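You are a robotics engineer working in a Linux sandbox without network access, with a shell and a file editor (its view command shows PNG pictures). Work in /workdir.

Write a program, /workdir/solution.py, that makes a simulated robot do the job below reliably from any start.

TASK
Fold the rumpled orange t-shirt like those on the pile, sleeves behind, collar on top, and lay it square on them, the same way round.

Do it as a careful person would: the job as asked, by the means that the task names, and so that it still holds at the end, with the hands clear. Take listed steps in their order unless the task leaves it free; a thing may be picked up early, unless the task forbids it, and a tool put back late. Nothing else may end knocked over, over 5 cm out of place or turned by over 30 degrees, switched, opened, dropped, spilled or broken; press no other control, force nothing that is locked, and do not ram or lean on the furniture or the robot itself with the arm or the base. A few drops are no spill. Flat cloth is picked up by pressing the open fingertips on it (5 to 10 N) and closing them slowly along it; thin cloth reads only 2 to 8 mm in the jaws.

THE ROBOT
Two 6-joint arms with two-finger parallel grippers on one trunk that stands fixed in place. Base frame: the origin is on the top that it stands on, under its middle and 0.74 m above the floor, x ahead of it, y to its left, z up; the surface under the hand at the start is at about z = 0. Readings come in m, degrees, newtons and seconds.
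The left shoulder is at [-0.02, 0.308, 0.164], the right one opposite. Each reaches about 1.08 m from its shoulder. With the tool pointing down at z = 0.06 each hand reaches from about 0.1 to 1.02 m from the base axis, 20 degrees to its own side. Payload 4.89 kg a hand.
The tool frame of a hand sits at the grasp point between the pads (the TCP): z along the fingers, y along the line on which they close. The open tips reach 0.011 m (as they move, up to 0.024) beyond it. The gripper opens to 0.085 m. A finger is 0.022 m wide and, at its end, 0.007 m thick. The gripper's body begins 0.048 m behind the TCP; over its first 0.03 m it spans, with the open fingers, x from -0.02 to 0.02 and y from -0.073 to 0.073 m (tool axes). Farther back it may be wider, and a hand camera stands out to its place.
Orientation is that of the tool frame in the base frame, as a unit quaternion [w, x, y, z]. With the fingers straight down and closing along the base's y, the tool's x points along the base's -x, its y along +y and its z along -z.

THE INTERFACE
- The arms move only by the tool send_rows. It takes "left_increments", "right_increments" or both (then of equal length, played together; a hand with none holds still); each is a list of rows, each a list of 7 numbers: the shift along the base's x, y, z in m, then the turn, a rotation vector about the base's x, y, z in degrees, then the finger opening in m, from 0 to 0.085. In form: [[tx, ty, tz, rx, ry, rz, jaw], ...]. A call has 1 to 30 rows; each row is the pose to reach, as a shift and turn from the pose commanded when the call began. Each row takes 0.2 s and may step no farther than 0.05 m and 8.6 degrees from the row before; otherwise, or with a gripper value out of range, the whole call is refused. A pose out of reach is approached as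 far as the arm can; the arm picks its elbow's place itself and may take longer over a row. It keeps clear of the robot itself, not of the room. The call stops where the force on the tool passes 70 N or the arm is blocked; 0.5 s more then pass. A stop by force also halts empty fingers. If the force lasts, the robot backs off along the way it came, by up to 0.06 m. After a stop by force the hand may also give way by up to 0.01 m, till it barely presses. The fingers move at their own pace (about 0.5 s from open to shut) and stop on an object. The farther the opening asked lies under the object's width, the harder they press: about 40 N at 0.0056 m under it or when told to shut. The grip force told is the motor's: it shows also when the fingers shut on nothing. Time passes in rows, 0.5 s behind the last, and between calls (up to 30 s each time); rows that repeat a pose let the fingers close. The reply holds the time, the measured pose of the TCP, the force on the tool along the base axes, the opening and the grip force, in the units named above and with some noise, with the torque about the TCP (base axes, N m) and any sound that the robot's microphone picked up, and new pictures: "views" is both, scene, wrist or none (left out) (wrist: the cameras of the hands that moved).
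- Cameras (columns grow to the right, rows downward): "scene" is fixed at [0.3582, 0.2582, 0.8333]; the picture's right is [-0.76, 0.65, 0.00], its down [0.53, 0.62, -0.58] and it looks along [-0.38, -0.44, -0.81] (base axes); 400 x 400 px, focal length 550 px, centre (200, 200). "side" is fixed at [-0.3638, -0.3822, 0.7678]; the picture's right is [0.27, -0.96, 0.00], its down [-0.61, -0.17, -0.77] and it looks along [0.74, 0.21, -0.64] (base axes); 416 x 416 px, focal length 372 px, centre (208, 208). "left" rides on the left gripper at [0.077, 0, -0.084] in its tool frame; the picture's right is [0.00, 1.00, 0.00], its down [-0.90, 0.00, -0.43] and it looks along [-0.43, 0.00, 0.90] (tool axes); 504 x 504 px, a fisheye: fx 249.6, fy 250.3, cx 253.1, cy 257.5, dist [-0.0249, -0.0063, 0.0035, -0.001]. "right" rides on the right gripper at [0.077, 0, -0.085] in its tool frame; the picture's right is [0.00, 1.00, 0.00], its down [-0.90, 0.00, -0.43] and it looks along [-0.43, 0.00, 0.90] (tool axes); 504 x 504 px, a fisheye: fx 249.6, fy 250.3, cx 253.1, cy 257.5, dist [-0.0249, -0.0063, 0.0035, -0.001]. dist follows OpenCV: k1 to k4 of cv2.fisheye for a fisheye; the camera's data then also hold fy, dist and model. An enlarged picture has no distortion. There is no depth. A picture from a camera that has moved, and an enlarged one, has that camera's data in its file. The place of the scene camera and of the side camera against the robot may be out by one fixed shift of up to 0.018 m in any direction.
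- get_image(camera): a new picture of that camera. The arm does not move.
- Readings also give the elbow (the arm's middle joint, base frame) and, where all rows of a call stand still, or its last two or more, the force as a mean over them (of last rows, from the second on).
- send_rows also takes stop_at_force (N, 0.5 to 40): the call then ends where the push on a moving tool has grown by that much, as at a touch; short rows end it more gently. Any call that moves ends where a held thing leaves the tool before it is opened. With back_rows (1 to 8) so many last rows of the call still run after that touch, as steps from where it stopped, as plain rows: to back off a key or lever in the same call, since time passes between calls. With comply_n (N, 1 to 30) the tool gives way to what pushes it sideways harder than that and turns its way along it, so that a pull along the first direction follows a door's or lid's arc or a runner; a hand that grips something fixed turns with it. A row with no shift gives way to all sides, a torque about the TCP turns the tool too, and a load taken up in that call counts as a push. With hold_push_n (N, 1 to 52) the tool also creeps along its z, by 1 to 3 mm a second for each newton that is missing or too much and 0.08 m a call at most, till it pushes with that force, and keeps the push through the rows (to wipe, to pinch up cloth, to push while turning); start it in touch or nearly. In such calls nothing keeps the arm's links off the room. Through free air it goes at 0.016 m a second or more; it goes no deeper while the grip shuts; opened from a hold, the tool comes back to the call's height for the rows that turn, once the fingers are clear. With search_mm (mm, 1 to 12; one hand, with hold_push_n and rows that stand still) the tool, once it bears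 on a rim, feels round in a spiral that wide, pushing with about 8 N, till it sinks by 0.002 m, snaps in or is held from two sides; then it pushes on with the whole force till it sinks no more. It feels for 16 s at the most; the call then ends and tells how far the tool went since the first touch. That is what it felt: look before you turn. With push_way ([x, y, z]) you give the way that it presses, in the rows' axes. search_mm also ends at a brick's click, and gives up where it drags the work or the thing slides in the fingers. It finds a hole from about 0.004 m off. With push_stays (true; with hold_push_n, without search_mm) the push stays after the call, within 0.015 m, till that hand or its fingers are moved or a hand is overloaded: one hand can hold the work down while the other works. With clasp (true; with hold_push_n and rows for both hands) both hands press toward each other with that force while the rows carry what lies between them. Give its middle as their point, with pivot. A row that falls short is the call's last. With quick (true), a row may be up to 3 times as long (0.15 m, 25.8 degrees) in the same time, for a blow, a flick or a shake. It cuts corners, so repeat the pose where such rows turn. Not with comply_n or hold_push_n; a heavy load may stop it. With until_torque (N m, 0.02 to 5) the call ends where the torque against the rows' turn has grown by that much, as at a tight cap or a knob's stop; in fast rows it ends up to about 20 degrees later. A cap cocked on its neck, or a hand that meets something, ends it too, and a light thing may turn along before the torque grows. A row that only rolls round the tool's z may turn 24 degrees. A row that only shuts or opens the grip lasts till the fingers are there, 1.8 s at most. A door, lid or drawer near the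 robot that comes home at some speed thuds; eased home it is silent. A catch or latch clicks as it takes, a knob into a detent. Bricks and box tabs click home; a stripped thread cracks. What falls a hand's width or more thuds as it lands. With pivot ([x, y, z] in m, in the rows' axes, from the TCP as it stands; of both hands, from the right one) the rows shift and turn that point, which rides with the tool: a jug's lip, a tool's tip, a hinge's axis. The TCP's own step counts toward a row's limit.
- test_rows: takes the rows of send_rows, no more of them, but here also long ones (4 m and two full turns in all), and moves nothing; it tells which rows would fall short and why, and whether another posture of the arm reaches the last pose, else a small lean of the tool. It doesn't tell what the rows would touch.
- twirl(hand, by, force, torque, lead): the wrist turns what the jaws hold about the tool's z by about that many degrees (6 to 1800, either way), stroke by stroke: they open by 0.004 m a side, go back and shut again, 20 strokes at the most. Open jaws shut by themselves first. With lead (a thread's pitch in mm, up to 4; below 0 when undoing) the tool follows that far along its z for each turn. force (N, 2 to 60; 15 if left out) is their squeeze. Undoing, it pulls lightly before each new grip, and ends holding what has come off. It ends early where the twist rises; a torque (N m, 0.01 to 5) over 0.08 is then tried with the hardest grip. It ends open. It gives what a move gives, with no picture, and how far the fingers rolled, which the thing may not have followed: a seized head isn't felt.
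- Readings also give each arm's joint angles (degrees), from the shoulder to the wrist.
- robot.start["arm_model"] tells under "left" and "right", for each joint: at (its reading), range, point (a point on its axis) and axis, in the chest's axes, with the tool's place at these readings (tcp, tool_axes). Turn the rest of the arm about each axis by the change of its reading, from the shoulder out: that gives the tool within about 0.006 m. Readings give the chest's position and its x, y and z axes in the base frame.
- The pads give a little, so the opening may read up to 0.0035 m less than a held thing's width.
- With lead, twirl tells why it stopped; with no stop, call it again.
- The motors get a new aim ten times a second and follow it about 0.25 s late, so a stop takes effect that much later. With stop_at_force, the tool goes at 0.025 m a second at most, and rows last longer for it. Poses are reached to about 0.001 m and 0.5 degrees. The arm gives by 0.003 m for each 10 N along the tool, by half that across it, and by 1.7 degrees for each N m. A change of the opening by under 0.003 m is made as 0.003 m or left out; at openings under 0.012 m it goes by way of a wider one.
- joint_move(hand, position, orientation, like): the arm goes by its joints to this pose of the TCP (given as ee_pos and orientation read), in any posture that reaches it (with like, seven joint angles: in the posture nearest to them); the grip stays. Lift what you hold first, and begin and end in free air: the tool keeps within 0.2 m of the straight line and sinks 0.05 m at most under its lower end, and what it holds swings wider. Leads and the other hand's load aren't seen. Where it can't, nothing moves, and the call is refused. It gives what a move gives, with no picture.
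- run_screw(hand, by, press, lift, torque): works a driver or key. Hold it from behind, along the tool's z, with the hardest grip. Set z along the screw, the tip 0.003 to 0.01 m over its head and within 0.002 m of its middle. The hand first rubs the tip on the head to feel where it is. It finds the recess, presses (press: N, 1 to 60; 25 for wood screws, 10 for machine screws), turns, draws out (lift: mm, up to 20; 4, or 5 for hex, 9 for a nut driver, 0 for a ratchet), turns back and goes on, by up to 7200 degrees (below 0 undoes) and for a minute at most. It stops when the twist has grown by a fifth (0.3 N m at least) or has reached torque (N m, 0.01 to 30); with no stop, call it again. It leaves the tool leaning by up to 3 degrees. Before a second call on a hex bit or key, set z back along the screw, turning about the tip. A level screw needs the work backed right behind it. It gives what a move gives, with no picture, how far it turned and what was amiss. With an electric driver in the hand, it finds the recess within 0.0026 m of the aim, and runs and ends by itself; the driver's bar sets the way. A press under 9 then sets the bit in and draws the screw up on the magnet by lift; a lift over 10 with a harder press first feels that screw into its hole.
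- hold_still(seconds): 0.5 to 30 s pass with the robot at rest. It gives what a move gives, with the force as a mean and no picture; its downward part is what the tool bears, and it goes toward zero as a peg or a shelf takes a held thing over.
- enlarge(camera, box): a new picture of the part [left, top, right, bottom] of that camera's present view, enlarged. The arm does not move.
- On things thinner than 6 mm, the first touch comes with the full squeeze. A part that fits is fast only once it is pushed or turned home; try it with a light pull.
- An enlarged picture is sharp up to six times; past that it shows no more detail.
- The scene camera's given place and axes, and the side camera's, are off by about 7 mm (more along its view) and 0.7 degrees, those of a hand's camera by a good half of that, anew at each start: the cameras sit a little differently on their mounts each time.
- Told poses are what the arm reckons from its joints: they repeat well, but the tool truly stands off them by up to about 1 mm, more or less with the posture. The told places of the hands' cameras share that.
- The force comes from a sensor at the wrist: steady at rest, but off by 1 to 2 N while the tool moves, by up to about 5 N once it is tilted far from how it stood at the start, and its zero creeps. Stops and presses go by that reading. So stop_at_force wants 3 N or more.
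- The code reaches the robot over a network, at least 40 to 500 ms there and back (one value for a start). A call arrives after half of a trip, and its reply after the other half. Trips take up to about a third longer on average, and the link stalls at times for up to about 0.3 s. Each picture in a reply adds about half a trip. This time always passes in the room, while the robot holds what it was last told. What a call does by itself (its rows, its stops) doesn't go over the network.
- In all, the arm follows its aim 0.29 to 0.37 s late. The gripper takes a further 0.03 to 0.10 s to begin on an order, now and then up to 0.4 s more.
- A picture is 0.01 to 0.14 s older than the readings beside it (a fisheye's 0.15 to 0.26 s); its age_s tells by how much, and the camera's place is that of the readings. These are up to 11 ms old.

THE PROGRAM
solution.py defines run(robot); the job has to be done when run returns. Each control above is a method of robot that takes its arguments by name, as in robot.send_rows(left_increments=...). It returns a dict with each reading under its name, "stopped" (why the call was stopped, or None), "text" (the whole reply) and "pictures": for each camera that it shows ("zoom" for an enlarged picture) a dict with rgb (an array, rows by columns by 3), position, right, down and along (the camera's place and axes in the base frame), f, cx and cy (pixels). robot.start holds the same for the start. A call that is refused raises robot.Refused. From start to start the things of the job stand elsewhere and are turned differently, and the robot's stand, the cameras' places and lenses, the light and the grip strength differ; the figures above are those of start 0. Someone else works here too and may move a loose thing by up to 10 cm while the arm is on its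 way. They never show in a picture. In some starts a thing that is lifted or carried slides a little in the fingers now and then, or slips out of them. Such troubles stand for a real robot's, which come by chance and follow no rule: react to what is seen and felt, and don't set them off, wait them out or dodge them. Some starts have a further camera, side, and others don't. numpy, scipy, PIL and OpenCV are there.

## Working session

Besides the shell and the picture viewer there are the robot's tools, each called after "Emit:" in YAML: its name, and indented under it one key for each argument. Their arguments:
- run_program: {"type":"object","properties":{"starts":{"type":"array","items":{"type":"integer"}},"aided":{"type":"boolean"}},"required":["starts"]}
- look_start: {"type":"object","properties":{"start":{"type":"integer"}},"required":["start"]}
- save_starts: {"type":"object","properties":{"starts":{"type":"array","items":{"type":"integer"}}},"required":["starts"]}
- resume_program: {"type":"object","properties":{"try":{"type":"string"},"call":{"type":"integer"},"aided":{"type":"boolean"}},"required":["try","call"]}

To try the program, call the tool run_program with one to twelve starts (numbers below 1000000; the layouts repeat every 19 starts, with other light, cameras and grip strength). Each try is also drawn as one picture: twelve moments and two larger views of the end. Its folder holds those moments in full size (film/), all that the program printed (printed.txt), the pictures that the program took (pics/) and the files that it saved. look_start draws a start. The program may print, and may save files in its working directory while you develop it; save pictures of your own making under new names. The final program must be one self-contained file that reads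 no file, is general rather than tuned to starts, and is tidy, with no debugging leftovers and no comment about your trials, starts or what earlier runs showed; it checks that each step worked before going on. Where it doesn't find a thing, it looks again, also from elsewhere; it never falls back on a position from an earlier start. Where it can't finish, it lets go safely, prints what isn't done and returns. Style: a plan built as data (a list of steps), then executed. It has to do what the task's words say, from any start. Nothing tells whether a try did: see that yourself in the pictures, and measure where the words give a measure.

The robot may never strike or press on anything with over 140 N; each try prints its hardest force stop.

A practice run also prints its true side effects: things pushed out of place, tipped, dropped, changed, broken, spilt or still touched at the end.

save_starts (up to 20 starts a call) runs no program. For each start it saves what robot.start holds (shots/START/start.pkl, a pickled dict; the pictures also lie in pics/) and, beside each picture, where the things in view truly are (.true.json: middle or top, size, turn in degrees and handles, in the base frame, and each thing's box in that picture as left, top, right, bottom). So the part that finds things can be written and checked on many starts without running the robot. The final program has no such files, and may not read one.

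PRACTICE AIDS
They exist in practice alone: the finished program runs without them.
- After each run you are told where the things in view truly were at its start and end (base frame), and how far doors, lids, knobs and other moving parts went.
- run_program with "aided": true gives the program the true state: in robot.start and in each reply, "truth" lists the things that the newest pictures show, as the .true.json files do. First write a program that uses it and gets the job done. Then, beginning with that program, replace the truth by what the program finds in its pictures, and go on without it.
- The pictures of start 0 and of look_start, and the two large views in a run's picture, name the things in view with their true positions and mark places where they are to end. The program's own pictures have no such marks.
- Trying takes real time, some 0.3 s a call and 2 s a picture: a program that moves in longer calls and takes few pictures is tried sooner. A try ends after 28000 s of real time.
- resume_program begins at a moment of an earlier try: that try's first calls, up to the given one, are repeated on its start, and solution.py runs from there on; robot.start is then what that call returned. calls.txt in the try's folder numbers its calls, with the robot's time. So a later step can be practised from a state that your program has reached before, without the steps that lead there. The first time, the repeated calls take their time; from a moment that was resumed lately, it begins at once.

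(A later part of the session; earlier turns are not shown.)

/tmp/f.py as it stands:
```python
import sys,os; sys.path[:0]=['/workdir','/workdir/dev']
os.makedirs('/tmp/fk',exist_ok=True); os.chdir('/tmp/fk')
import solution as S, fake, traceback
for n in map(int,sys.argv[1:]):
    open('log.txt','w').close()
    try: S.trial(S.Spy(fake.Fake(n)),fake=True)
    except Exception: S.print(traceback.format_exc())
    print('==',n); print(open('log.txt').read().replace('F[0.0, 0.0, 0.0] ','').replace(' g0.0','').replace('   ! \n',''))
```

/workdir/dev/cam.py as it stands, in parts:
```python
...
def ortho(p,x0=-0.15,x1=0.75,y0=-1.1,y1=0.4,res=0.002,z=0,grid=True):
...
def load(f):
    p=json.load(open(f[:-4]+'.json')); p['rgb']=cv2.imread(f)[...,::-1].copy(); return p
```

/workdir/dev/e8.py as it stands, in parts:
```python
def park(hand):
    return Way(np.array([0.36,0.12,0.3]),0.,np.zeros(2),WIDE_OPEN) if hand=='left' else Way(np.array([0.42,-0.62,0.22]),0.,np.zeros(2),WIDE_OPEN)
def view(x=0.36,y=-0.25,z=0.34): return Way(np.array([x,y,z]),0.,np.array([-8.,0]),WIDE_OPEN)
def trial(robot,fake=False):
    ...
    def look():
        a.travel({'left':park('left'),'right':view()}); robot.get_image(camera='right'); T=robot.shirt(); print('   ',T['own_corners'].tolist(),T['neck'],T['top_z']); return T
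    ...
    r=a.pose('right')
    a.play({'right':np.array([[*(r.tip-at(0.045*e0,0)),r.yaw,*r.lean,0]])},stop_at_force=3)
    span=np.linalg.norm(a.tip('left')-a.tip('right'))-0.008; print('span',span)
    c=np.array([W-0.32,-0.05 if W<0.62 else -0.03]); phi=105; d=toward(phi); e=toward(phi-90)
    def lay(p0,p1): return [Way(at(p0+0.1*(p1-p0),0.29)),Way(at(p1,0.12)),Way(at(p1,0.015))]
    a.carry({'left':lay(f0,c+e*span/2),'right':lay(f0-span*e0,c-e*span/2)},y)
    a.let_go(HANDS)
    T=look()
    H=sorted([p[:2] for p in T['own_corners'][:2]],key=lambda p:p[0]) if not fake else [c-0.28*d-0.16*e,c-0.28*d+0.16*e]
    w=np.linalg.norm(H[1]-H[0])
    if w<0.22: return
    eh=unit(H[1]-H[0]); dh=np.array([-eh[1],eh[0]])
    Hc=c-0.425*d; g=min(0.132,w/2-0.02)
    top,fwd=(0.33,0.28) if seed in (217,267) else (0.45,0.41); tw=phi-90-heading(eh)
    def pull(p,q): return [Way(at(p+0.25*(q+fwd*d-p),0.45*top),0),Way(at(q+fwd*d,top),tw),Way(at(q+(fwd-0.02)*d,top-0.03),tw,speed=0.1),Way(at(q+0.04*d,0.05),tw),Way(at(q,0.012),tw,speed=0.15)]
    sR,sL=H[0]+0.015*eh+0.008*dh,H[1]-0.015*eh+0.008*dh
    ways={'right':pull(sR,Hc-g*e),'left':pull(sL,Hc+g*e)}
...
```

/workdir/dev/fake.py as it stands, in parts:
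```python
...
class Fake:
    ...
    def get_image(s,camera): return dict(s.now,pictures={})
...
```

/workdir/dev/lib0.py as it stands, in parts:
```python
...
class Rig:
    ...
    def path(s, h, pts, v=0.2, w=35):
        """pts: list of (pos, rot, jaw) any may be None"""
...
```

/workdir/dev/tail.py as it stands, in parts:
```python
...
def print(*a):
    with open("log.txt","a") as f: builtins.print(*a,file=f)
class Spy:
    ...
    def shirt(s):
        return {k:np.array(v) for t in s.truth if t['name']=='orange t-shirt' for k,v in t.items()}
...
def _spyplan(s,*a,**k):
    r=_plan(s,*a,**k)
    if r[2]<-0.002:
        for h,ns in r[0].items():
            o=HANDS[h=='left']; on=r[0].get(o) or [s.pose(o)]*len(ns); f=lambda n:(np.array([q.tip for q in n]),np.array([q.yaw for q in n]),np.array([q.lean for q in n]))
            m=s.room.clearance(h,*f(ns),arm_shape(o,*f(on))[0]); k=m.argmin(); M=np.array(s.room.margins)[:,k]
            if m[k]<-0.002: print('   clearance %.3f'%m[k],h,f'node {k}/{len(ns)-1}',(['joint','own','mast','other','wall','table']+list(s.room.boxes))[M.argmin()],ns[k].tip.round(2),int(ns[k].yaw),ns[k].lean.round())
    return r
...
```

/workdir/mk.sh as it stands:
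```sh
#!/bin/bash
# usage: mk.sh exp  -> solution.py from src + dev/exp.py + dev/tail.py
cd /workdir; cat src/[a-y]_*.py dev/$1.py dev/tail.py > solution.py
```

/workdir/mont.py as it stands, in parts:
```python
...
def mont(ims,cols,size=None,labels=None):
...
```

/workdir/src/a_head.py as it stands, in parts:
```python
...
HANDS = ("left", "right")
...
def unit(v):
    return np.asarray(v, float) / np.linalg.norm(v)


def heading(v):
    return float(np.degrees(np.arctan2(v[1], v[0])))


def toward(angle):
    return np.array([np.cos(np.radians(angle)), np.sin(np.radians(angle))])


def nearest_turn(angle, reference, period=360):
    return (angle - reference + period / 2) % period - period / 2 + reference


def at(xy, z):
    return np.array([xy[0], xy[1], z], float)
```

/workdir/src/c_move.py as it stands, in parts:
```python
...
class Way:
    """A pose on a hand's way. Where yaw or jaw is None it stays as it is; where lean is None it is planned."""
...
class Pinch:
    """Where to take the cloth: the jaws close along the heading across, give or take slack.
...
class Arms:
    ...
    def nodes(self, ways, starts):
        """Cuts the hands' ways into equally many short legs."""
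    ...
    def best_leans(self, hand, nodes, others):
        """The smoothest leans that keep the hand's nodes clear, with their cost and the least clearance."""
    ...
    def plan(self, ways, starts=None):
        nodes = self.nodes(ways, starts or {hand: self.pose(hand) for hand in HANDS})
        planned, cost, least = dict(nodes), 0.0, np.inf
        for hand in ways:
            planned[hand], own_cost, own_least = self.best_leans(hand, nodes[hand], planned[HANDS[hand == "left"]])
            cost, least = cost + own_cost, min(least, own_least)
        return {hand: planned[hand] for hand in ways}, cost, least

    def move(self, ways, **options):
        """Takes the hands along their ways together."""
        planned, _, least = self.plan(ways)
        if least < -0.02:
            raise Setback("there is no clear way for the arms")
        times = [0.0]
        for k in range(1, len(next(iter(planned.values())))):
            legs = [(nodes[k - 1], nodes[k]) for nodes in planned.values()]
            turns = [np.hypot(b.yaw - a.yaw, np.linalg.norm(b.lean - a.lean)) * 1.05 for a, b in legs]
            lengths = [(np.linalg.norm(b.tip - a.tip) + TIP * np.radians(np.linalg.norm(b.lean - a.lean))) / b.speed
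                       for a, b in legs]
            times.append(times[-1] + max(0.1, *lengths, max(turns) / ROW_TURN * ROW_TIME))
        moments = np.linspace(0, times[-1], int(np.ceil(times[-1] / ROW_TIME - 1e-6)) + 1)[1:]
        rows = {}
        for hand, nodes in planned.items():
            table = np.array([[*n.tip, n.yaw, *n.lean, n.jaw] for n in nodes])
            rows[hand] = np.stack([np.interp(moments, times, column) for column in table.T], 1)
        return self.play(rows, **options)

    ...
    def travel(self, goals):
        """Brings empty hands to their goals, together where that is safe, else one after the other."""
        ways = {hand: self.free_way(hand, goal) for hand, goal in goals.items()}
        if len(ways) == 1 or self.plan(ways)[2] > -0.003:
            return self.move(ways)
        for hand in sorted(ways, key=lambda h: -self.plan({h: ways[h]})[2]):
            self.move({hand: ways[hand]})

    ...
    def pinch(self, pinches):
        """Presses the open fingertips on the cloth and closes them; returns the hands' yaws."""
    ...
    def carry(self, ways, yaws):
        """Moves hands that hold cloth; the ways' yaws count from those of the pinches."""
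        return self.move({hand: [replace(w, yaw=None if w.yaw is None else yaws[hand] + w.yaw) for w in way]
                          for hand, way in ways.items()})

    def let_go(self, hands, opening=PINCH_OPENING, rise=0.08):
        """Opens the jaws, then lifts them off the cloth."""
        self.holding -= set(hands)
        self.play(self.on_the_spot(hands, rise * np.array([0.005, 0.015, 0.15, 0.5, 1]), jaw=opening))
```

View /workdir/v/a.png

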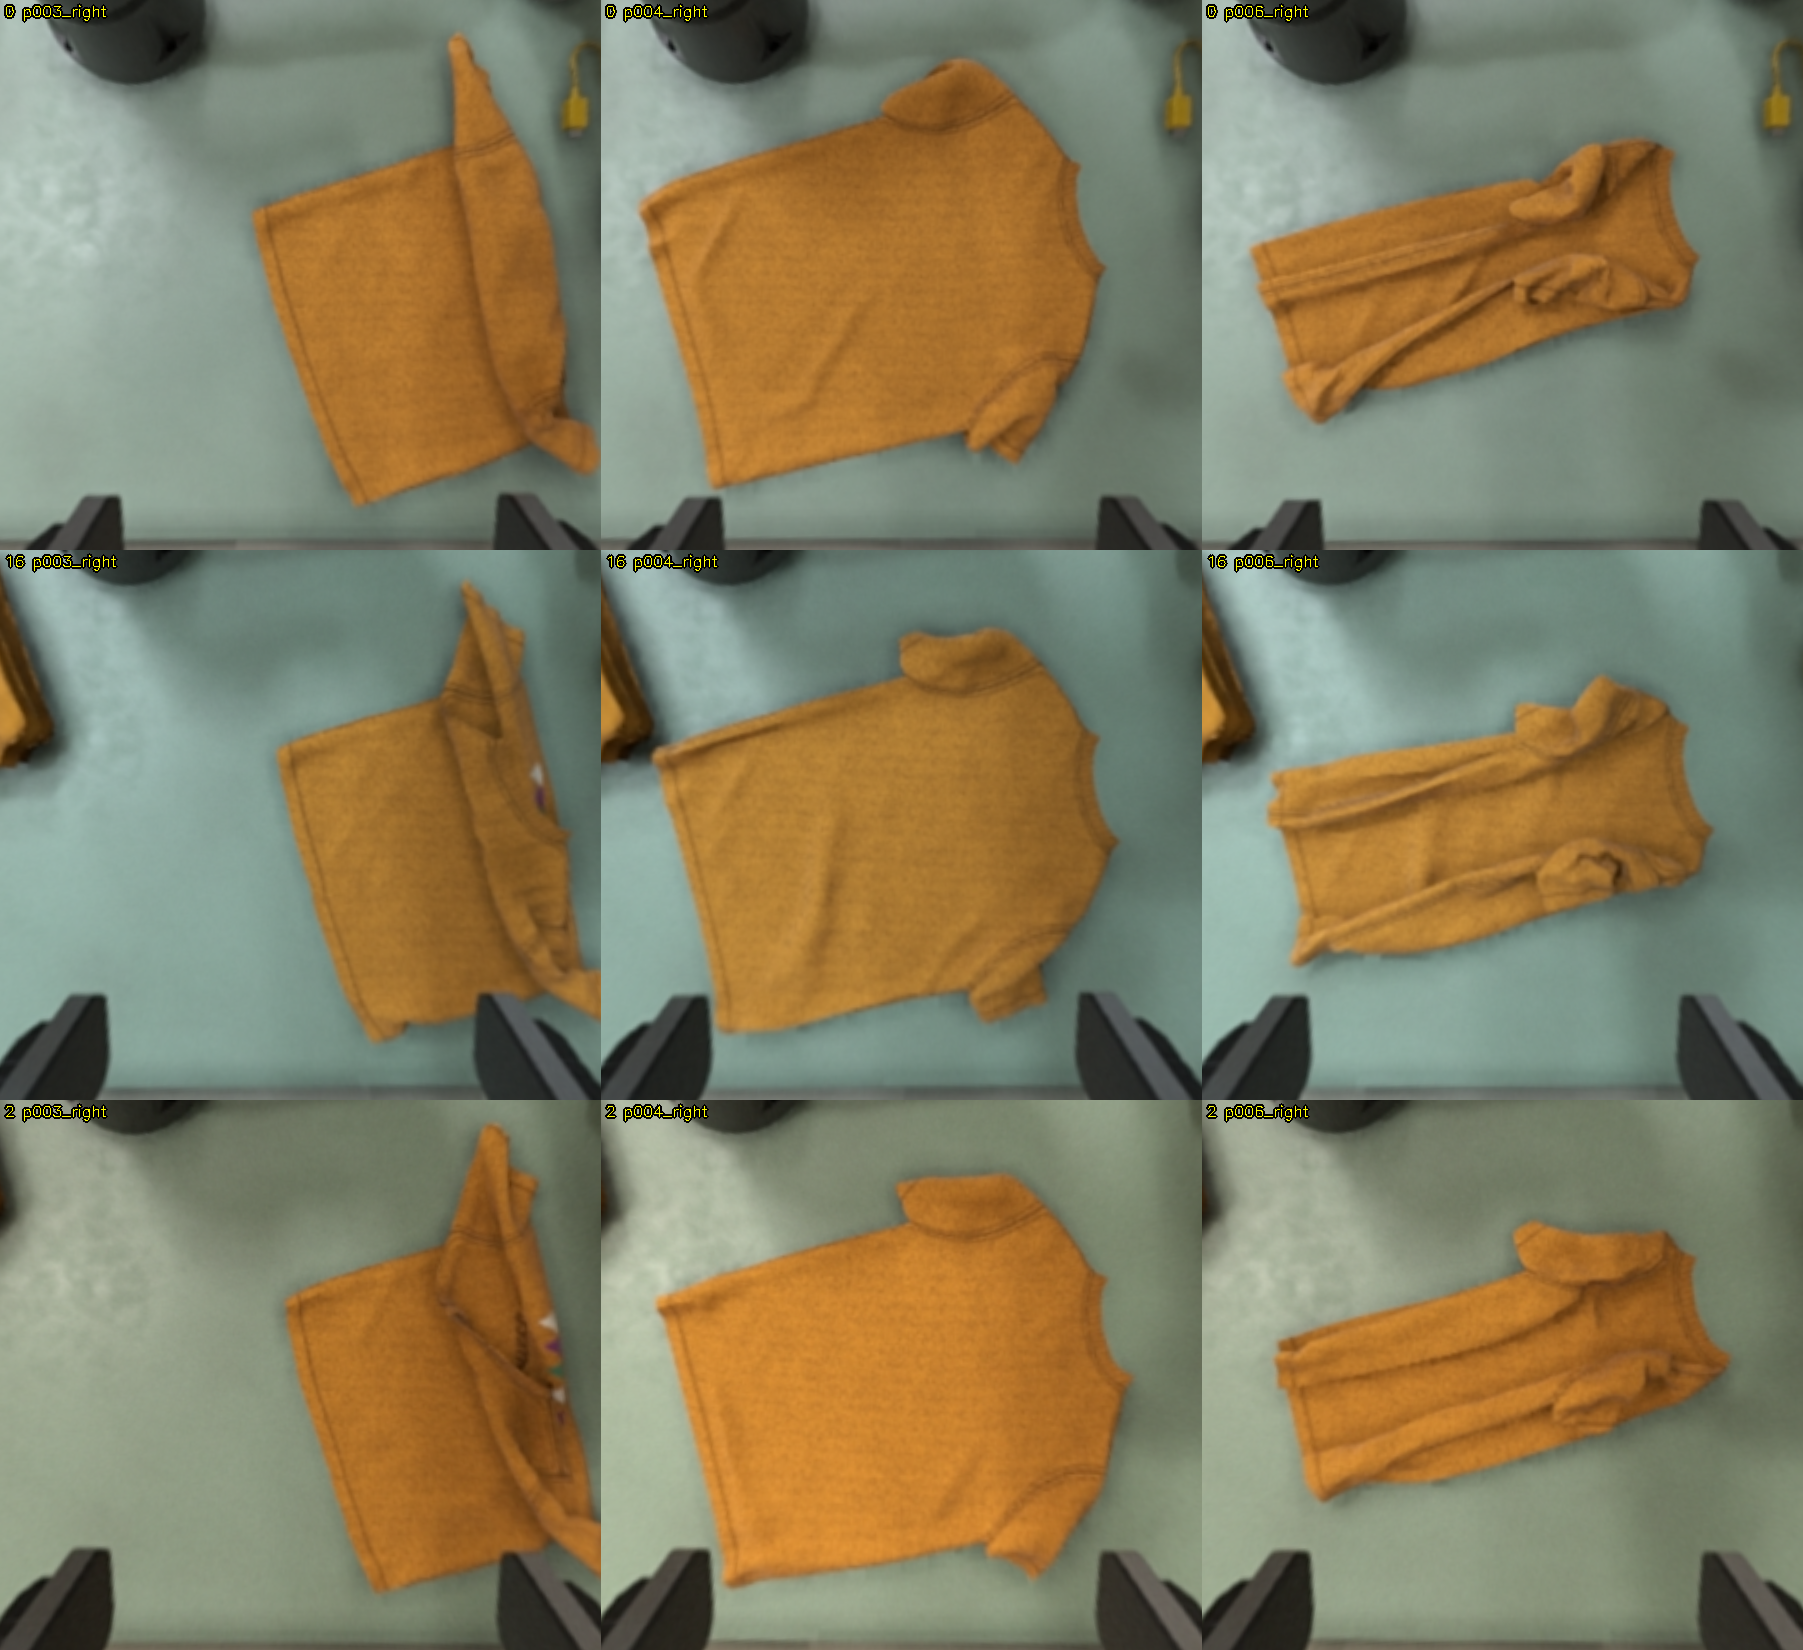

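```bash
cd /workdir; python3 - <<'E'
e=open('dev/e8.py').read()
head=e[:e.index("    H=sorted([p[:2] for p in T['own_corners'][:2]]")]
tail='''    H=sorted([p[:2] for p in T['own_corners'][:2]],key=lambda p:p[0]) if not fake else [c-0.22*d-0.15*e,c-0.22*d+0.15*e]
    w=np.linalg.norm(H[1]-H[0])
    if w<0.22: return
    eh=unit(H[1]-H[0]); dh=np.array([-eh[1],eh[0]])
    phi=-72; d=toward(phi); e=toward(phi+90)
    Hc=np.array([W-0.33,{122:-0.075}.get(seed,-0.045 if W<0.62 else 0.0)]); g=w/2-0.02-0.004
    tw=phi+90-heading(eh); top=0.44
    def pull(p,q): return [Way(at(p+0.05*dh,0.16),0),Way(at(p,0.34),0),Way(at(q+0.43*d,top),tw),Way(at(q+0.41*d,top-0.03),tw,speed=0.1),Way(at(q+0.04*d,0.05),tw,liked=tuple(25*d)),Way(at(q,0.012),tw,speed=0.15,liked=tuple(35*d))]
    sR,sL=H[0]+0.02*eh+0.007*dh,H[1]-0.02*eh+0.007*dh
    ways={'right':pull(sR,Hc-g*e),'left':pull(sL,Hc+g*e)}
    y=a.pinch({'right':Pinch(sR,heading(dh),slack=20,later=ways['right'],opening=0.03),'left':Pinch(sL,heading(dh),slack=20,later=ways['left'],opening=0.03)})
    a.carry(ways,y); a.let_go(HANDS)
    T=look()
    if fake: T=dict(own_corners=np.array([at(Hc+u*e+v*d,0) for u,v in ((-.16,0),(.16,0),(-.25,.29),(.25,.29))]),neck=at(Hc+0.405*d,0))
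    C=T['own_corners'][:,:2]; N=T['neck'][:2]; near,far=sorted(C[:2],key=lambda p:p[0])
    H=(near+far)/2-0.25*(0.322-np.linalg.norm(far-near))*unit(far-near); L=np.linalg.norm(N-H); print('length',L)
    if L<0.36: return
    d=unit(N-H); phi=heading(d); e=toward(phi+90)
    op=0.04 if seed in (213,241,217) else 0.028
    for s in (1,-1):
        pin={}; n=-s*e; R=0.186-op/2
        for h,p,t in (('left',H+0.02*d+s*0.093*e,-1),('right',N-0.025*d+s*0.093*e,1)):
            arc=lambda th,k: Way(at(p+n*(R*(1-np.cos(np.radians(th)))*0.95+k)+t*0.003*d,0.012+R*np.sin(np.radians(th))),0,speed=0.18,liked=tuple(20*n*(k>0)))
            pin[h]=Pinch(p,phi+90,10,opening=op,later=[arc(30,0),arc(60,0),arc(88,0),arc(60,0.01),arc(40,0.012),arc(20,0.012),arc(0,0.012)])
        y=a.pinch(pin); a.carry({h:p.later for h,p in pin.items()},y); a.let_go(HANDS)
        T=look()
    if not fake: N=T['neck'][:2]
    M=N-0.215*d; dp=toward(pa); ep=toward(pa+90); top=0.062
    mode={241:'straight',255:'straight',267:'corner',213:'corner'}.get(seed)
    Q,q={'straight':(pc+0.255*dp,pa),'corner':(pc+0.33*toward(pa+39),pa),None:(np.array([0.42,-0.35]),10)}[mode]
    if seed==213: Q,q=np.array([0.41,-0.50]),-4
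    if seed==255: Q,q=np.array([0.43,-0.53]),22
    dq=toward(q); eq=toward(q+90); F=Q-0.095*dq; tw=nearest_turn(q-phi,0); pin={}
    for h,s in (('right',-1),('left',1)):
        p=M+s*0.068*e; f=F+s*0.069*eq; liked=tuple(-s*15*e); lq=tuple(-s*15*eq); mid=toward(phi+tw/2+90)
        st=F+min(0.21,(W-0.09-F[0])/dq[0])*dq
        pin[h]=Pinch(p,phi,10,height=0.007,liked=liked,opening=op+0.005,later=[Way(at(p,0.12),0,speed=0.18,liked=liked),Way(at(p,0.235),0,liked=liked),
            Way(at((M+st)/2+s*0.069*mid,0.235),tw/2,liked=tuple(-s*15*mid)),Way(at(st+s*0.069*eq,0.235),tw,liked=lq,speed=0.12),Way(at(st-0.04*dq+s*0.069*eq,0.18),tw,liked=lq,speed=0.12),
            Way(at(f+0.04*dq,0.05),tw,liked=lq,speed=0.15),Way(at(f,0.02),tw,liked=lq,speed=0.12)])
    y=a.pinch(pin); a.carry({h:p.later for h,p in pin.items()},y); a.let_go(HANDS)
    a.travel({'left':park('left')}); a.travel({'right':view(min(Q[0]+0.08,W-0.12),Q[1],0.26)}); robot.get_image(camera='right'); T=robot.shirt(); print(T['own_corners'].tolist(),T['neck'],T['top_z'])
    if not mode: return
    a.room.boxes.pop('pile')
    def see(): a.travel({'right':view(pc[0]+0.14,pc[1],0.28)}); robot.get_image(camera='right'); T=robot.shirt(); print(T['own_corners'].tolist(),T['neck'],T['top_z'])
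    if mode=='corner':
        p=Q-0.095*dq-0.072*eq; end=pc-0.095*dp-0.072*ep; D=unit(end-p); tw=pa-q
        ways=[Way(at(p+0.04*D,0.07),0,speed=0.12),Way(at(p+0.08*D,top+0.035),0,speed=0.12),Way(at(end-0.03*D,top+0.025),tw,speed=0.12),Way(at(end,top+0.018),tw,speed=0.1)]
        y=a.pinch({'right':Pinch(p,q,20,height=0.014,later=ways)}); a.carry({'right':ways},y); a.let_go(['right']); see()
    else:
        p=Q-0.095*dq; end=pc-0.15*dp; D=unit(end-p); tw=pa-q
        ways=[Way(at(p+0.02*D,0.07),0,speed=0.12),Way(at(p+0.05*D,top+0.05),0,speed=0.12),Way(at(end-0.05*D,top+0.03),tw,speed=0.12),Way(at(end,top+0.018),tw,speed=0.1)]
        y=a.pinch({'right':Pinch(p,q,10,height=0.014,later=ways)}); a.carry({'right':ways},y); a.let_go(['right']); see()
        p=pc+0.03*dp; ways=[Way(at(p+0.015*dp,top+0.025),0,speed=0.1),Way(at(p+0.055*dp,top+0.02),0,speed=0.1)]
        y=a.pinch({'right':Pinch(p,pa,10,height=top+0.014,later=ways,opening=0.03)}); a.carry({'right':ways},y); a.let_go(['right']); see()
'''
open('dev/e9.py','w').write(head+tail)
E
./mk.sh e9; python3 /tmp/f.py 0 3 16 7 13 2| grep -v '^#\|^    \[\[\|^\[\[' | cut -c1-170
```

```text
== 0
span 0.437
length 0.4050003086418577

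== 3
span 0.437
   clearance -0.023 left node 9/18 joint [ 0.52 -0.45  0.44] -182 [ 24. -32.]
Traceback (most recent call last):
  File "/tmp/f.py", line 6, in <module>
    try: S.trial(S.Spy(fake.Fake(n)),fake=True)
         ~~~~~~~^^^^^^^^^^^^^^^^^^^^^^^^^^^^^^^
  File "/workdir/solution.py", line 424, in trial
    a.carry(ways,y); a.let_go(HANDS)
    ~~~~~~~^^^^^^^^
  File "/workdir/solution.py", line 368, in carry
    return self.move({hand: [replace(w, yaw=None if w.yaw is None else yaws[hand] + w.yaw) for w in way]
           ~~~~~~~~~^^^^^^^^^^^^^^^^^^^^^^^^^^^^^^^^^^^^^^^^^^^^^^^^^^^^^^^^^^^^^^^^^^^^^^^^^^^^^^^^^^^^
  File "/workdir/solution.py", line 259, in move
    raise Setback("there is no clear way for the arms")
solution.Setback: there is no clear way for the arms


== 16
span 0.43700000000000006
length 0.40500030864185776

== 7
span 0.437
length 0.4050003086418577
   clearance -0.004 left node 0/8 other [ 0.31 -0.3   0.1 ] -80 [  8. -16.]

== 13
span 0.43700000000000006
length 0.40500030864185776

== 2
span 0.43700000000000006
length 0.40500030864185776
Traceback (most recent call last):
  File "/tmp/f.py", line 6, in <module>
    try: S.trial(S.Spy(fake.Fake(n)),fake=True)
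         ~~~~~~~^^^^^^^^^^^^^^^^^^^^^^^^^^^^^^^
  File "/workdir/solution.py", line 452, in trial
    y=a.pinch(pin); a.carry({h:p.later for h,p in pin.items()},y); a.let_go(HANDS)
                    ~~~~~~~^^^^^^^^^^^^^^^^^^^^^^^^^^^^^^^^^^^^^^
  File "/workdir/solution.py", line 368, in carry
    return self.move({hand: [replace(w, yaw=None if w.yaw is None else yaws[hand] + w.yaw) for w in way]
           ~~~~~~~~~^^^^^^^^^^^^^^^^^^^^^^^^^^^^^^^^^^^^^^^^^^^^^^^^^^^^^^^^^^^^^^^^^^^^^^^^^^^^^^^^^^^^
  File "/workdir/solution.py", line 259, in move
    raise Setback("there is no clear way for the arms")
solution.Setback: there is no clear way for the arms
```

```bash
cd /workdir; sed -i 's/^LEANS = .*/LEANS = np.array([(a, b) for a in range(-48, 49, 8) for b in range(-48, 49, 8) if np.hypot(a, b) <= 51], float)/' src/c_move.py
sed -i 's/phi=-72; d=toward/phi=-66; d=toward/; s/Hc=np.array(\[W-0.33,{122:-0.075}.get(seed,-0.045 if W<0.62 else 0.0)\])/Hc=np.array([W-0.36,{122:-0.085}.get(seed,-0.06 if W<0.62 else -0.02)])/' dev/e9.py
python3 - <<'E'
s=open('/workdir/dev/tail.py').read()
s=s.replace("    if r[2]<-0.002:\n","    if r[2]<-0.002:\n        print('   least %.3f'%r[2])\n")
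open('/workdir/dev/tail.py','w').write(s)
E
./mk.sh e9; python3 /tmp/f.py 0 3 16 7 13 2| grep -v '^#\|^    \[\[\|^\[\[' | cut -c1-170 | grep -v '^  File\|^    [a-z ~]\|^   *[~^]'
```

```text
== 0
span 0.437
length 0.4050003086418577

== 3
span 0.437
length 0.4050003086418577
   least -0.004
   clearance -0.004 left node 0/8 other [ 0.31 -0.3   0.1 ] -80 [  8. -16.]

== 16
span 0.43700000000000006
length 0.4050003086418577

== 7
span 0.437
length 0.4050003086418577
   least -0.004
   clearance -0.004 left node 0/8 other [ 0.31 -0.3   0.1 ] -80 [  8. -16.]

== 13
span 0.43700000000000006
length 0.4050003086418577

== 2
span 0.43700000000000006
length 0.4050003086418577
   least -0.021
Traceback (most recent call last):
solution.Setback: there is no clear way for the arms
```

```bash
cd /workdir; python3 - <<'E'
s=open('src/c_move.py').read()
old=s[s.index("        planned, cost, least = dict(nodes), 0.0, np.inf"):s.index("    def move(self, ways")]
new='''        planned, least = dict(nodes), {}
        for hand in list(ways) * len(ways):
            if least.get(hand, -1) < 0.005:
                planned[hand], _, least[hand] = self.best_leans(hand, nodes[hand], planned[HANDS[hand == "left"]])
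        return {hand: planned[hand] for hand in ways}, min(least.values())

'''
s=s.replace(old,new).replace("planned, _, least = self.plan(ways)","planned, least = self.plan(ways)").replace("self.plan(ways)[2]","self.plan(ways)[1]").replace("self.plan({h: ways[h]})[2]","self.plan({h: ways[h]})[1]")
open('src/c_move.py','w').write(s)
s=open('dev/tail.py').read().replace("r[2]","r[1]"); open('dev/tail.py','w').write(s)
E
./mk.sh e9; python3 /tmp/f.py 0 3 2| grep -v '^#\|^    \[\[\|^\[\[' | cut -c1-170 | grep -v '^  File\|^    [a-z ~]\|^   *[~^]'
```

```text
== 0
span 0.437
length 0.4050003086418577

== 3
span 0.437
length 0.4050003086418577
   least -0.004
   clearance -0.004 left node 0/8 other [ 0.31 -0.3   0.1 ] -80 [  8. -16.]

== 2
span 0.43700000000000006
length 0.4050003086418577
```

Emit:
run_program:
  starts: [0,3,16,7,13,2]
  aided: true

```text
start 0: the program ran to its end; ended at 23 s after 10 calls; force stops 0; side effects: promo tee is still touched; picture: runs/011_start0/film.png
truly, at the start (base frame, m): orange t-shirt middle [0.213, -0.163, 0.026], its own corners (two of the hem, then the upper outer ends) [[0.222, -0.146, 0.001], [0.16, -0.173, 0.001], [0.122, -0.189, 0.005], [0.295, -0.107, 0.001]], the middle of its top edge [0.099, -0.148, 0.001], 24% lying open; yellow plug middle [0.164, 0.022, 0.008], turned -90.0 degrees
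truly, at the end (base frame, m): orange t-shirt middle [0.372, -0.311, 0.02], its own corners (two of the hem, then the upper outer ends) [[0.347, -0.214, 0.026], [0.245, -0.182, 0.004], [0.194, -0.316, 0.005], [0.532, -0.375, 0.049]], the middle of its top edge [0.387, -0.268, 0.033], 33% lying open; yellow plug middle [0.164, 0.022, 0.008], turned -90.0 degrees; folded orange t-shirt middle [0.125, -0.683, 0.01], turned -107.0 degrees; folded orange t-shirt middle [0.121, -0.683, 0.052], turned -106.0 degrees; folded orange t-shirt middle [0.129, -0.691, 0.031], turned -105.0 degrees; yellow lead middle [0.13, 0.076, 0.003]; yellow plug middle [0.164, 0.13, 0.008], turned -90.0 degrees

start 3: the program ran to its end; ended at 135 s after 48 calls; force stops 0; side effects: none; picture: runs/011_start3/film.png
truly, at the start (base frame, m): orange t-shirt middle [0.122, -0.167, 0.026], its own corners (two of the hem, then the upper outer ends) [[0.125, -0.148, 0.001], [0.076, -0.193, 0.001], [0.045, -0.222, 0.005], [0.18, -0.087, 0.001]], the middle of its top edge [0.01, -0.191, 0.001], 24% lying open; yellow plug middle [0.164, -0.028, 0.008], turned -90.0 degrees; yellow plug middle [0.164, 0.08, 0.008], turned -90.0 degrees; white plug middle [0.167, 0.124, 0.008], turned -90.0 degrees; yellow lead middle [0.13, 0.026, 0.003]; folded orange t-shirt middle [0.17, -0.738, 0.052], turned -104.0 degrees
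truly, at the end (base frame, m): orange t-shirt middle [0.406, -0.342, 0.015], its own corners (two of the hem, then the upper outer ends) [[0.438, -0.274, 0.005], [0.416, -0.445, 0.002], [0.454, -0.441, 0.001], [0.465, -0.297, 0.001]], the middle of its top edge [0.491, -0.342, 0.002], 36% lying open; wiring chart middle [0.497, 0.33, 0.133], turned -90.0 degrees; white plug middle [0.167, 0.124, 0.008], turned -90.0 degrees; yellow plug middle [0.164, 0.08, 0.008], turned -90.0 degrees; white plug middle [0.167, 0.232, 0.008], turned -90.0 degrees; yellow plug middle [0.164, -0.028, 0.008], turned -90.0 degrees; white lead middle [0.13, 0.179, 0.003]; yellow lead middle [0.13, 0.026, 0.003]

start 16: the program ran to its end; ended at 179 s after 63 calls; force stops 0; side effects: none; picture: runs/011_start16/film.png
truly, at the start (base frame, m): orange t-shirt middle [0.241, -0.134, 0.026], its own corners (two of the hem, then the upper outer ends) [[0.252, -0.119, 0.001], [0.187, -0.135, 0.001], [0.146, -0.145, 0.005], [0.33, -0.092, 0.001]], the middle of its top edge [0.13, -0.101, 0.001], 24% lying open; folded orange t-shirt middle [0.226, -0.602, 0.052], turned -71.0 degrees; folded orange t-shirt middle [0.237, -0.601, 0.031], turned -70.0 degrees; yellow plug middle [0.214, 0.072, 0.008], turned -90.0 degrees; folded orange t-shirt middle [0.23, -0.596, 0.01], turned -73.0 degrees; yellow lead middle [0.18, 0.126, 0.003]; yellow plug middle [0.214, 0.18, 0.008], turned -90.0 degrees; white plug middle [0.216, 0.224, 0.008], turned -90.0 degrees
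truly, at the end (base frame, m): orange t-shirt middle [0.206, -0.607, 0.068], its own corners (two of the hem, then the upper outer ends) [[0.21, -0.485, 0.016], [0.28, -0.658, 0.073], [0.294, -0.705, 0.003], [0.226, -0.531, 0.065]], the middle of its top edge [0.308, -0.586, 0.04], 32% lying open; folded orange t-shirt middle [0.189, -0.619, 0.031], turned -71.0 degrees; folded orange t-shirt middle [0.149, -0.634, 0.052], turned -69.0 degrees; folded orange t-shirt middle [0.199, -0.607, 0.01], turned -74.0 degrees; yellow plug middle [0.214, 0.072, 0.008], turned -90.0 degrees; yellow plug middle [0.214, 0.18, 0.008], turned -90.0 degrees; white plug middle [0.216, 0.224, 0.008], turned -90.0 degrees; yellow lead middle [0.18, 0.126, 0.003]; white lead middle [0.18, 0.279, 0.003]; white plug middle [0.216, 0.332, 0.008], turned -90.0 degrees; wiring chart middle [0.547, 0.43, 0.133], turned -90.0 degrees

start 7: the program ran to its end; ended at 128 s after 48 calls; force stops 0; side effects: none; picture: runs/011_start7/film.png
truly, at the start (base frame, m): orange t-shirt middle [0.217, -0.18, 0.026], its own corners (two of the hem, then the upper outer ends) [[0.227, -0.164, 0.001], [0.164, -0.186, 0.001], [0.124, -0.2, 0.005], [0.302, -0.13, 0.001]], the middle of its top edge [0.104, -0.158, 0.001], 23% lying open; folded orange t-shirt middle [0.063, -0.622, 0.052], turned -89.0 degrees; yellow plug middle [0.164, 0.022, 0.008], turned -90.0 degrees; folded orange t-shirt middle [0.076, -0.622, 0.031], turned -88.0 degrees; folded orange t-shirt middle [0.067, -0.619, 0.01], turned -90.0 degrees; yellow plug middle [0.164, 0.13, 0.008], turned -90.0 degrees
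truly, at the end (base frame, m): orange t-shirt middle [0.408, -0.346, 0.014], its own corners (two of the hem, then the upper outer ends) [[0.369, -0.217, 0.002], [0.433, -0.415, 0.002], [0.447, -0.454, 0.001], [0.427, -0.251, 0.001]], the middle of its top edge [0.521, -0.314, 0.003], 40% lying open; yellow plug middle [0.164, 0.13, 0.008], turned -90.0 degrees; white plug middle [0.166, 0.174, 0.008], turned -90.0 degrees; wiring chart middle [0.497, 0.38, 0.133], turned -90.0 degrees; yellow plug middle [0.164, 0.022, 0.008], turned -90.0 degrees; yellow lead middle [0.13, 0.076, 0.003]; white plug middle [0.166, 0.282, 0.008], turned -90.0 degrees; white lead middle [0.13, 0.229, 0.003]

start 13: the program ran to its end; ended at 150 s after 55 calls; force stops 0; side effects: promo tee is still touched; picture: runs/011_start13/film.png
truly, at the start (base frame, m): orange t-shirt middle [0.267, -0.086, 0.026], its own corners (two of the hem, then the upper outer ends) [[0.272, -0.068, 0.001], [0.217, -0.105, 0.001], [0.182, -0.129, 0.005], [0.336, -0.015, 0.001]], the middle of its top edge [0.152, -0.094, 0.001], 24% lying open; yellow plug middle [0.214, 0.072, 0.008], turned -90.0 degrees; folded orange t-shirt middle [0.159, -0.631, 0.052], turned -98.0 degrees; folded orange t-shirt middle [0.169, -0.64, 0.031], turned -97.0 degrees; yellow plug middle [0.214, 0.18, 0.008], turned -90.0 degrees; yellow lead middle [0.18, 0.126, 0.003]; folded orange t-shirt middle [0.163, -0.636, 0.01], turned -100.0 degrees; white plug middle [0.216, 0.224, 0.008], turned -90.0 degrees
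truly, at the end (base frame, m): orange t-shirt middle [0.156, -0.592, 0.061], its own corners (two of the hem, then the upper outer ends) [[0.207, -0.492, 0.002], [0.207, -0.677, 0.064], [0.158, -0.64, 0.08], [0.226, -0.509, 0.013]], the middle of its top edge [0.263, -0.619, 0.06], 34% lying open; folded orange t-shirt middle [0.141, -0.643, 0.052], turned -98.0 degrees; folded orange t-shirt middle [0.164, -0.643, 0.031], turned -97.0 degrees; folded orange t-shirt middle [0.16, -0.638, 0.01], turned -100.0 degrees; yellow plug middle [0.214, 0.072, 0.008], turned -90.0 degrees; yellow plug middle [0.214, 0.18, 0.008], turned -90.0 degrees; white plug middle [0.216, 0.224, 0.008], turned -90.0 degrees; yellow lead middle [0.18, 0.126, 0.003]; white lead middle [0.18, 0.279, 0.003]; white plug middle [0.216, 0.332, 0.008], turned -90.0 degrees; wiring chart middle [0.547, 0.43, 0.133], turned -90.0 degrees

start 2: the program ran to its end; ended at 166 s after 62 calls; force stops 0; side effects: promo tee is still touched; picture: runs/011_start2/film.png
truly, at the start (base frame, m): orange t-shirt middle [0.255, -0.074, 0.026], its own corners (two of the hem, then the upper outer ends) [[0.261, -0.056, 0.001], [0.204, -0.091, 0.001], [0.168, -0.113, 0.005], [0.327, -0.006, 0.001]], the middle of its top edge [0.14, -0.076, 0.001], 24% lying open; yellow plug middle [0.214, 0.072, 0.008], turned -90.0 degrees; yellow lead middle [0.18, 0.126, 0.003]; yellow plug middle [0.214, 0.18, 0.008], turned -90.0 degrees; white plug middle [0.217, 0.224, 0.008], turned -90.0 degrees
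truly, at the end (base frame, m): orange t-shirt middle [0.131, -0.614, 0.058], its own corners (two of the hem, then the upper outer ends) [[0.121, -0.511, 0.002], [0.227, -0.699, 0.064], [0.24, -0.706, 0.057], [0.106, -0.477, 0.012]], the middle of its top edge [0.225, -0.583, 0.046], 37% lying open; folded orange t-shirt middle [0.122, -0.664, 0.052], turned -73.0 degrees; folded orange t-shirt middle [0.146, -0.654, 0.031], turned -73.0 degrees; folded orange t-shirt middle [0.142, -0.647, 0.01], turned -76.0 degrees; yellow plug middle [0.214, 0.072, 0.008], turned -90.0 degrees; yellow plug middle [0.214, 0.18, 0.008], turned -90.0 degrees; white plug middle [0.217, 0.224, 0.008], turned -90.0 degrees; yellow lead middle [0.18, 0.126, 0.003]; white lead middle [0.18, 0.279, 0.003]; white plug middle [0.217, 0.332, 0.008], turned -90.0 degrees; wiring chart middle [0.547, 0.43, 0.133], turned -90.0 degrees
```

```bash
cd /workdir; python3 - <<'E'
import sys,glob,pickle,cv2,os; sys.path.insert(0,'dev')
from cam import *; from mont import mont
ims=[];l=[]
for s in (0,2,3,7,13,16):
    for k in (4,5,6,7,8):
        f=f'runs/011_start{s}/p00{k}_right.pkl'
        if not os.path.exists(f): ims.append(None); l.append(''); continue
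        p=pickle.load(open(f,'rb'))[0]
        box={7:(0.15,0.65,-0.75,-0.15),8:(-0.12,0.38,-0.95,-0.35)}.get(k,(0.1,0.65,-0.58,0.08))
        ims.append(ortho(p,*box,0.0016,z={7:0.015,8:0.07}.get(k,0.005),grid=False)); l.append(f'{s} {k}')
cv2.imwrite('v/a.png',mont(ims,5,(390,325),l))
E
for d in runs/011_*; do echo $d; grep -v '^#' $d/log.txt | cut -c1-170 | tail -n +3| head -30; done
```

```text
runs/011_start0
  File "solution.py", line 503, in run
    try: trial(Spy(robot))
         ~~~~~^^^^^^^^^^^^
  File "solution.py", line 403, in trial
    y.update(a.pinch({'right':Pinch(B,D+127,slack=20,later=upR+[Way(at(f0-0.43*e0,0.33),30),Way(at([W-0.52,-0.1],0.02),30)])}))
             ~~~~~~~^^^^^^^^^^^^^^^^^^^^^^^^^^^^^^^^^^^^^^^^^^^^^^^^^^^^^^^^^^^^^^^^^^^^^^^^^^^^^^^^^^^^^^^^^^^^^^^^^^^^^^^^^^
  File "solution.py", line 357, in pinch
    self.move(ways)
    ~~~~~~~~~^^^^^^
  File "solution.py", line 272, in move
    return self.play(rows, **options)
           ~~~~~~~~~^^^^^^^^^^^^^^^^^
  File "solution.py", line 290, in play
    raise Setback("an arm stopped short: " + str(self.reading["stopped"] or "out of reach"))
<run_path>.Setback: an arm stopped short: out of reach

runs/011_start13
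    [[0.417, 0.033, 0.023], [0.154, -0.062, 0.013], [0.19, -0.389, 0.006], [0.618, -0.225, 0.011]] [ 0.441 -0.384  0.002] 0.023
length 0.4015739365820291
    [[0.355, -0.026, 0.002], [0.199, -0.047, 0.007], [0.194, -0.391, 0.007], [0.439, -0.3, 0.011]] [ 0.454 -0.388  0.002] 0.039
    [[0.341, -0.022, 0.002], [0.18, -0.048, 0.003], [0.353, -0.319, 0.001], [0.434, -0.3, 0.011]] [ 0.431 -0.403  0.002] 0.035
[[0.5, -0.34, 0.002], [0.466, -0.567, 0.007], [0.455, -0.511, 0.012], [0.521, -0.37, 0.001]] [ 0.533 -0.496  0.002] 0.051
[[0.207, -0.492, 0.002], [0.207, -0.677, 0.064], [0.158, -0.64, 0.08], [0.226, -0.509, 0.013]] [ 0.263 -0.619  0.06 ] 0.097
runs/011_start16
    [[0.419, 0.056, 0.015], [0.147, -0.065, 0.009], [0.283, -0.392, 0.016], [0.543, -0.189, 0.001]] [ 0.438 -0.38   0.002] 0.028
length 0.4061138652593792
    [[0.378, 0.046, 0.002], [0.173, -0.048, 0.008], [0.308, -0.378, 0.016], [0.441, -0.273, 0.001]] [ 0.463 -0.369  0.002] 0.033
    [[0.369, 0.037, 0.002], [0.175, -0.044, 0.009], [0.36, -0.322, 0.001], [0.438, -0.273, 0.001]] [ 0.435 -0.382  0.002] 0.032
[[0.466, -0.381, 0.002], [0.506, -0.607, 0.001], [0.536, -0.621, 0.001], [0.474, -0.433, 0.011]] [ 0.562 -0.479  0.007] 0.048
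[[0.215, -0.488, 0.038], [0.271, -0.658, 0.081], [0.289, -0.689, 0.011], [0.216, -0.547, 0.069]] [ 0.273 -0.601  0.085] 0.115
[[0.21, -0.485, 0.016], [0.28, -0.658, 0.073], [0.294, -0.705, 0.003], [0.226, -0.531, 0.065]] [ 0.308 -0.586  0.04 ] 0.102
runs/011_start2
    [[0.423, 0.048, 0.012], [0.145, -0.066, 0.013], [0.217, -0.394, 0.016], [0.593, -0.207, 0.005]] [ 0.438 -0.383  0.002] 0.027
length 0.40450869953699964
    [[0.358, 0.033, 0.002], [0.164, -0.053, 0.014], [0.203, -0.379, 0.008], [0.448, -0.265, 0.003]] [ 0.458 -0.374  0.002] 0.034
    [[0.357, 0.03, 0.002], [0.165, -0.052, 0.005], [0.347, -0.331, 0.001], [0.44, -0.265, 0.004]] [ 0.411 -0.386  0.002] 0.038
[[0.402, -0.413, 0.002], [0.478, -0.606, 0.001], [0.504, -0.597, 0.001], [0.401, -0.374, 0.011]] [ 0.49  -0.474  0.002] 0.044
[[0.121, -0.511, 0.002], [0.227, -0.699, 0.064], [0.234, -0.7, 0.07], [0.107, -0.478, 0.013]] [ 0.218 -0.592  0.063] 0.123
[[0.121, -0.511, 0.002], [0.227, -0.699, 0.064], [0.24, -0.706, 0.057], [0.106, -0.477, 0.012]] [ 0.225 -0.583  0.046] 0.105
runs/011_start3
    [[0.371, -0.022, 0.021], [0.102, -0.133, 0.013], [0.206, -0.471, 0.021], [0.544, -0.267, 0.001]] [ 0.4   -0.443  0.002] 0.024
length 0.4007046671381896
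    [[0.302, -0.038, 0.002], [0.128, -0.114, 0.012], [0.222, -0.452, 0.02], [0.408, -0.348, 0.001]] [ 0.407 -0.429  0.004] 0.035
    [[0.299, -0.043, 0.002], [0.127, -0.115, 0.003], [0.314, -0.382, 0.001], [0.406, -0.35, 0.001]] [ 0.388 -0.428  0.003] 0.035
   least -0.006
   clearance -0.006 left node 0/8 other [ 0.31 -0.3   0.1 ] -80 [  8. -16.]
[[0.438, -0.274, 0.005], [0.416, -0.445, 0.002], [0.454, -0.441, 0.001], [0.465, -0.297, 0.001]] [ 0.491 -0.342  0.002] 0.053
runs/011_start7
    [[0.361, 0.029, 0.02], [0.09, -0.112, 0.012], [0.211, -0.443, 0.016], [0.502, -0.215, 0.001]] [ 0.415 -0.404  0.002] 0.034
length 0.4090722238324181
    [[0.331, 0.025, 0.002], [0.109, -0.092, 0.01], [0.23, -0.42, 0.016], [0.418, -0.307, 0.001]] [ 0.429 -0.384  0.002] 0.037
    [[0.331, 0.024, 0.002], [0.132, -0.076, 0.006], [0.321, -0.36, 0.001], [0.409, -0.31, 0.001]] [ 0.41  -0.392  0.002] 0.034
   least -0.006
   clearance -0.006 left node 0/8 other [ 0.31 -0.3   0.1 ] -80 [  8. -16.]
[[0.369, -0.217, 0.002], [0.433, -0.415, 0.002], [0.447, -0.454, 0.001], [0.427, -0.251, 0.001]] [ 0.521 -0.314  0.003] 0.049
```

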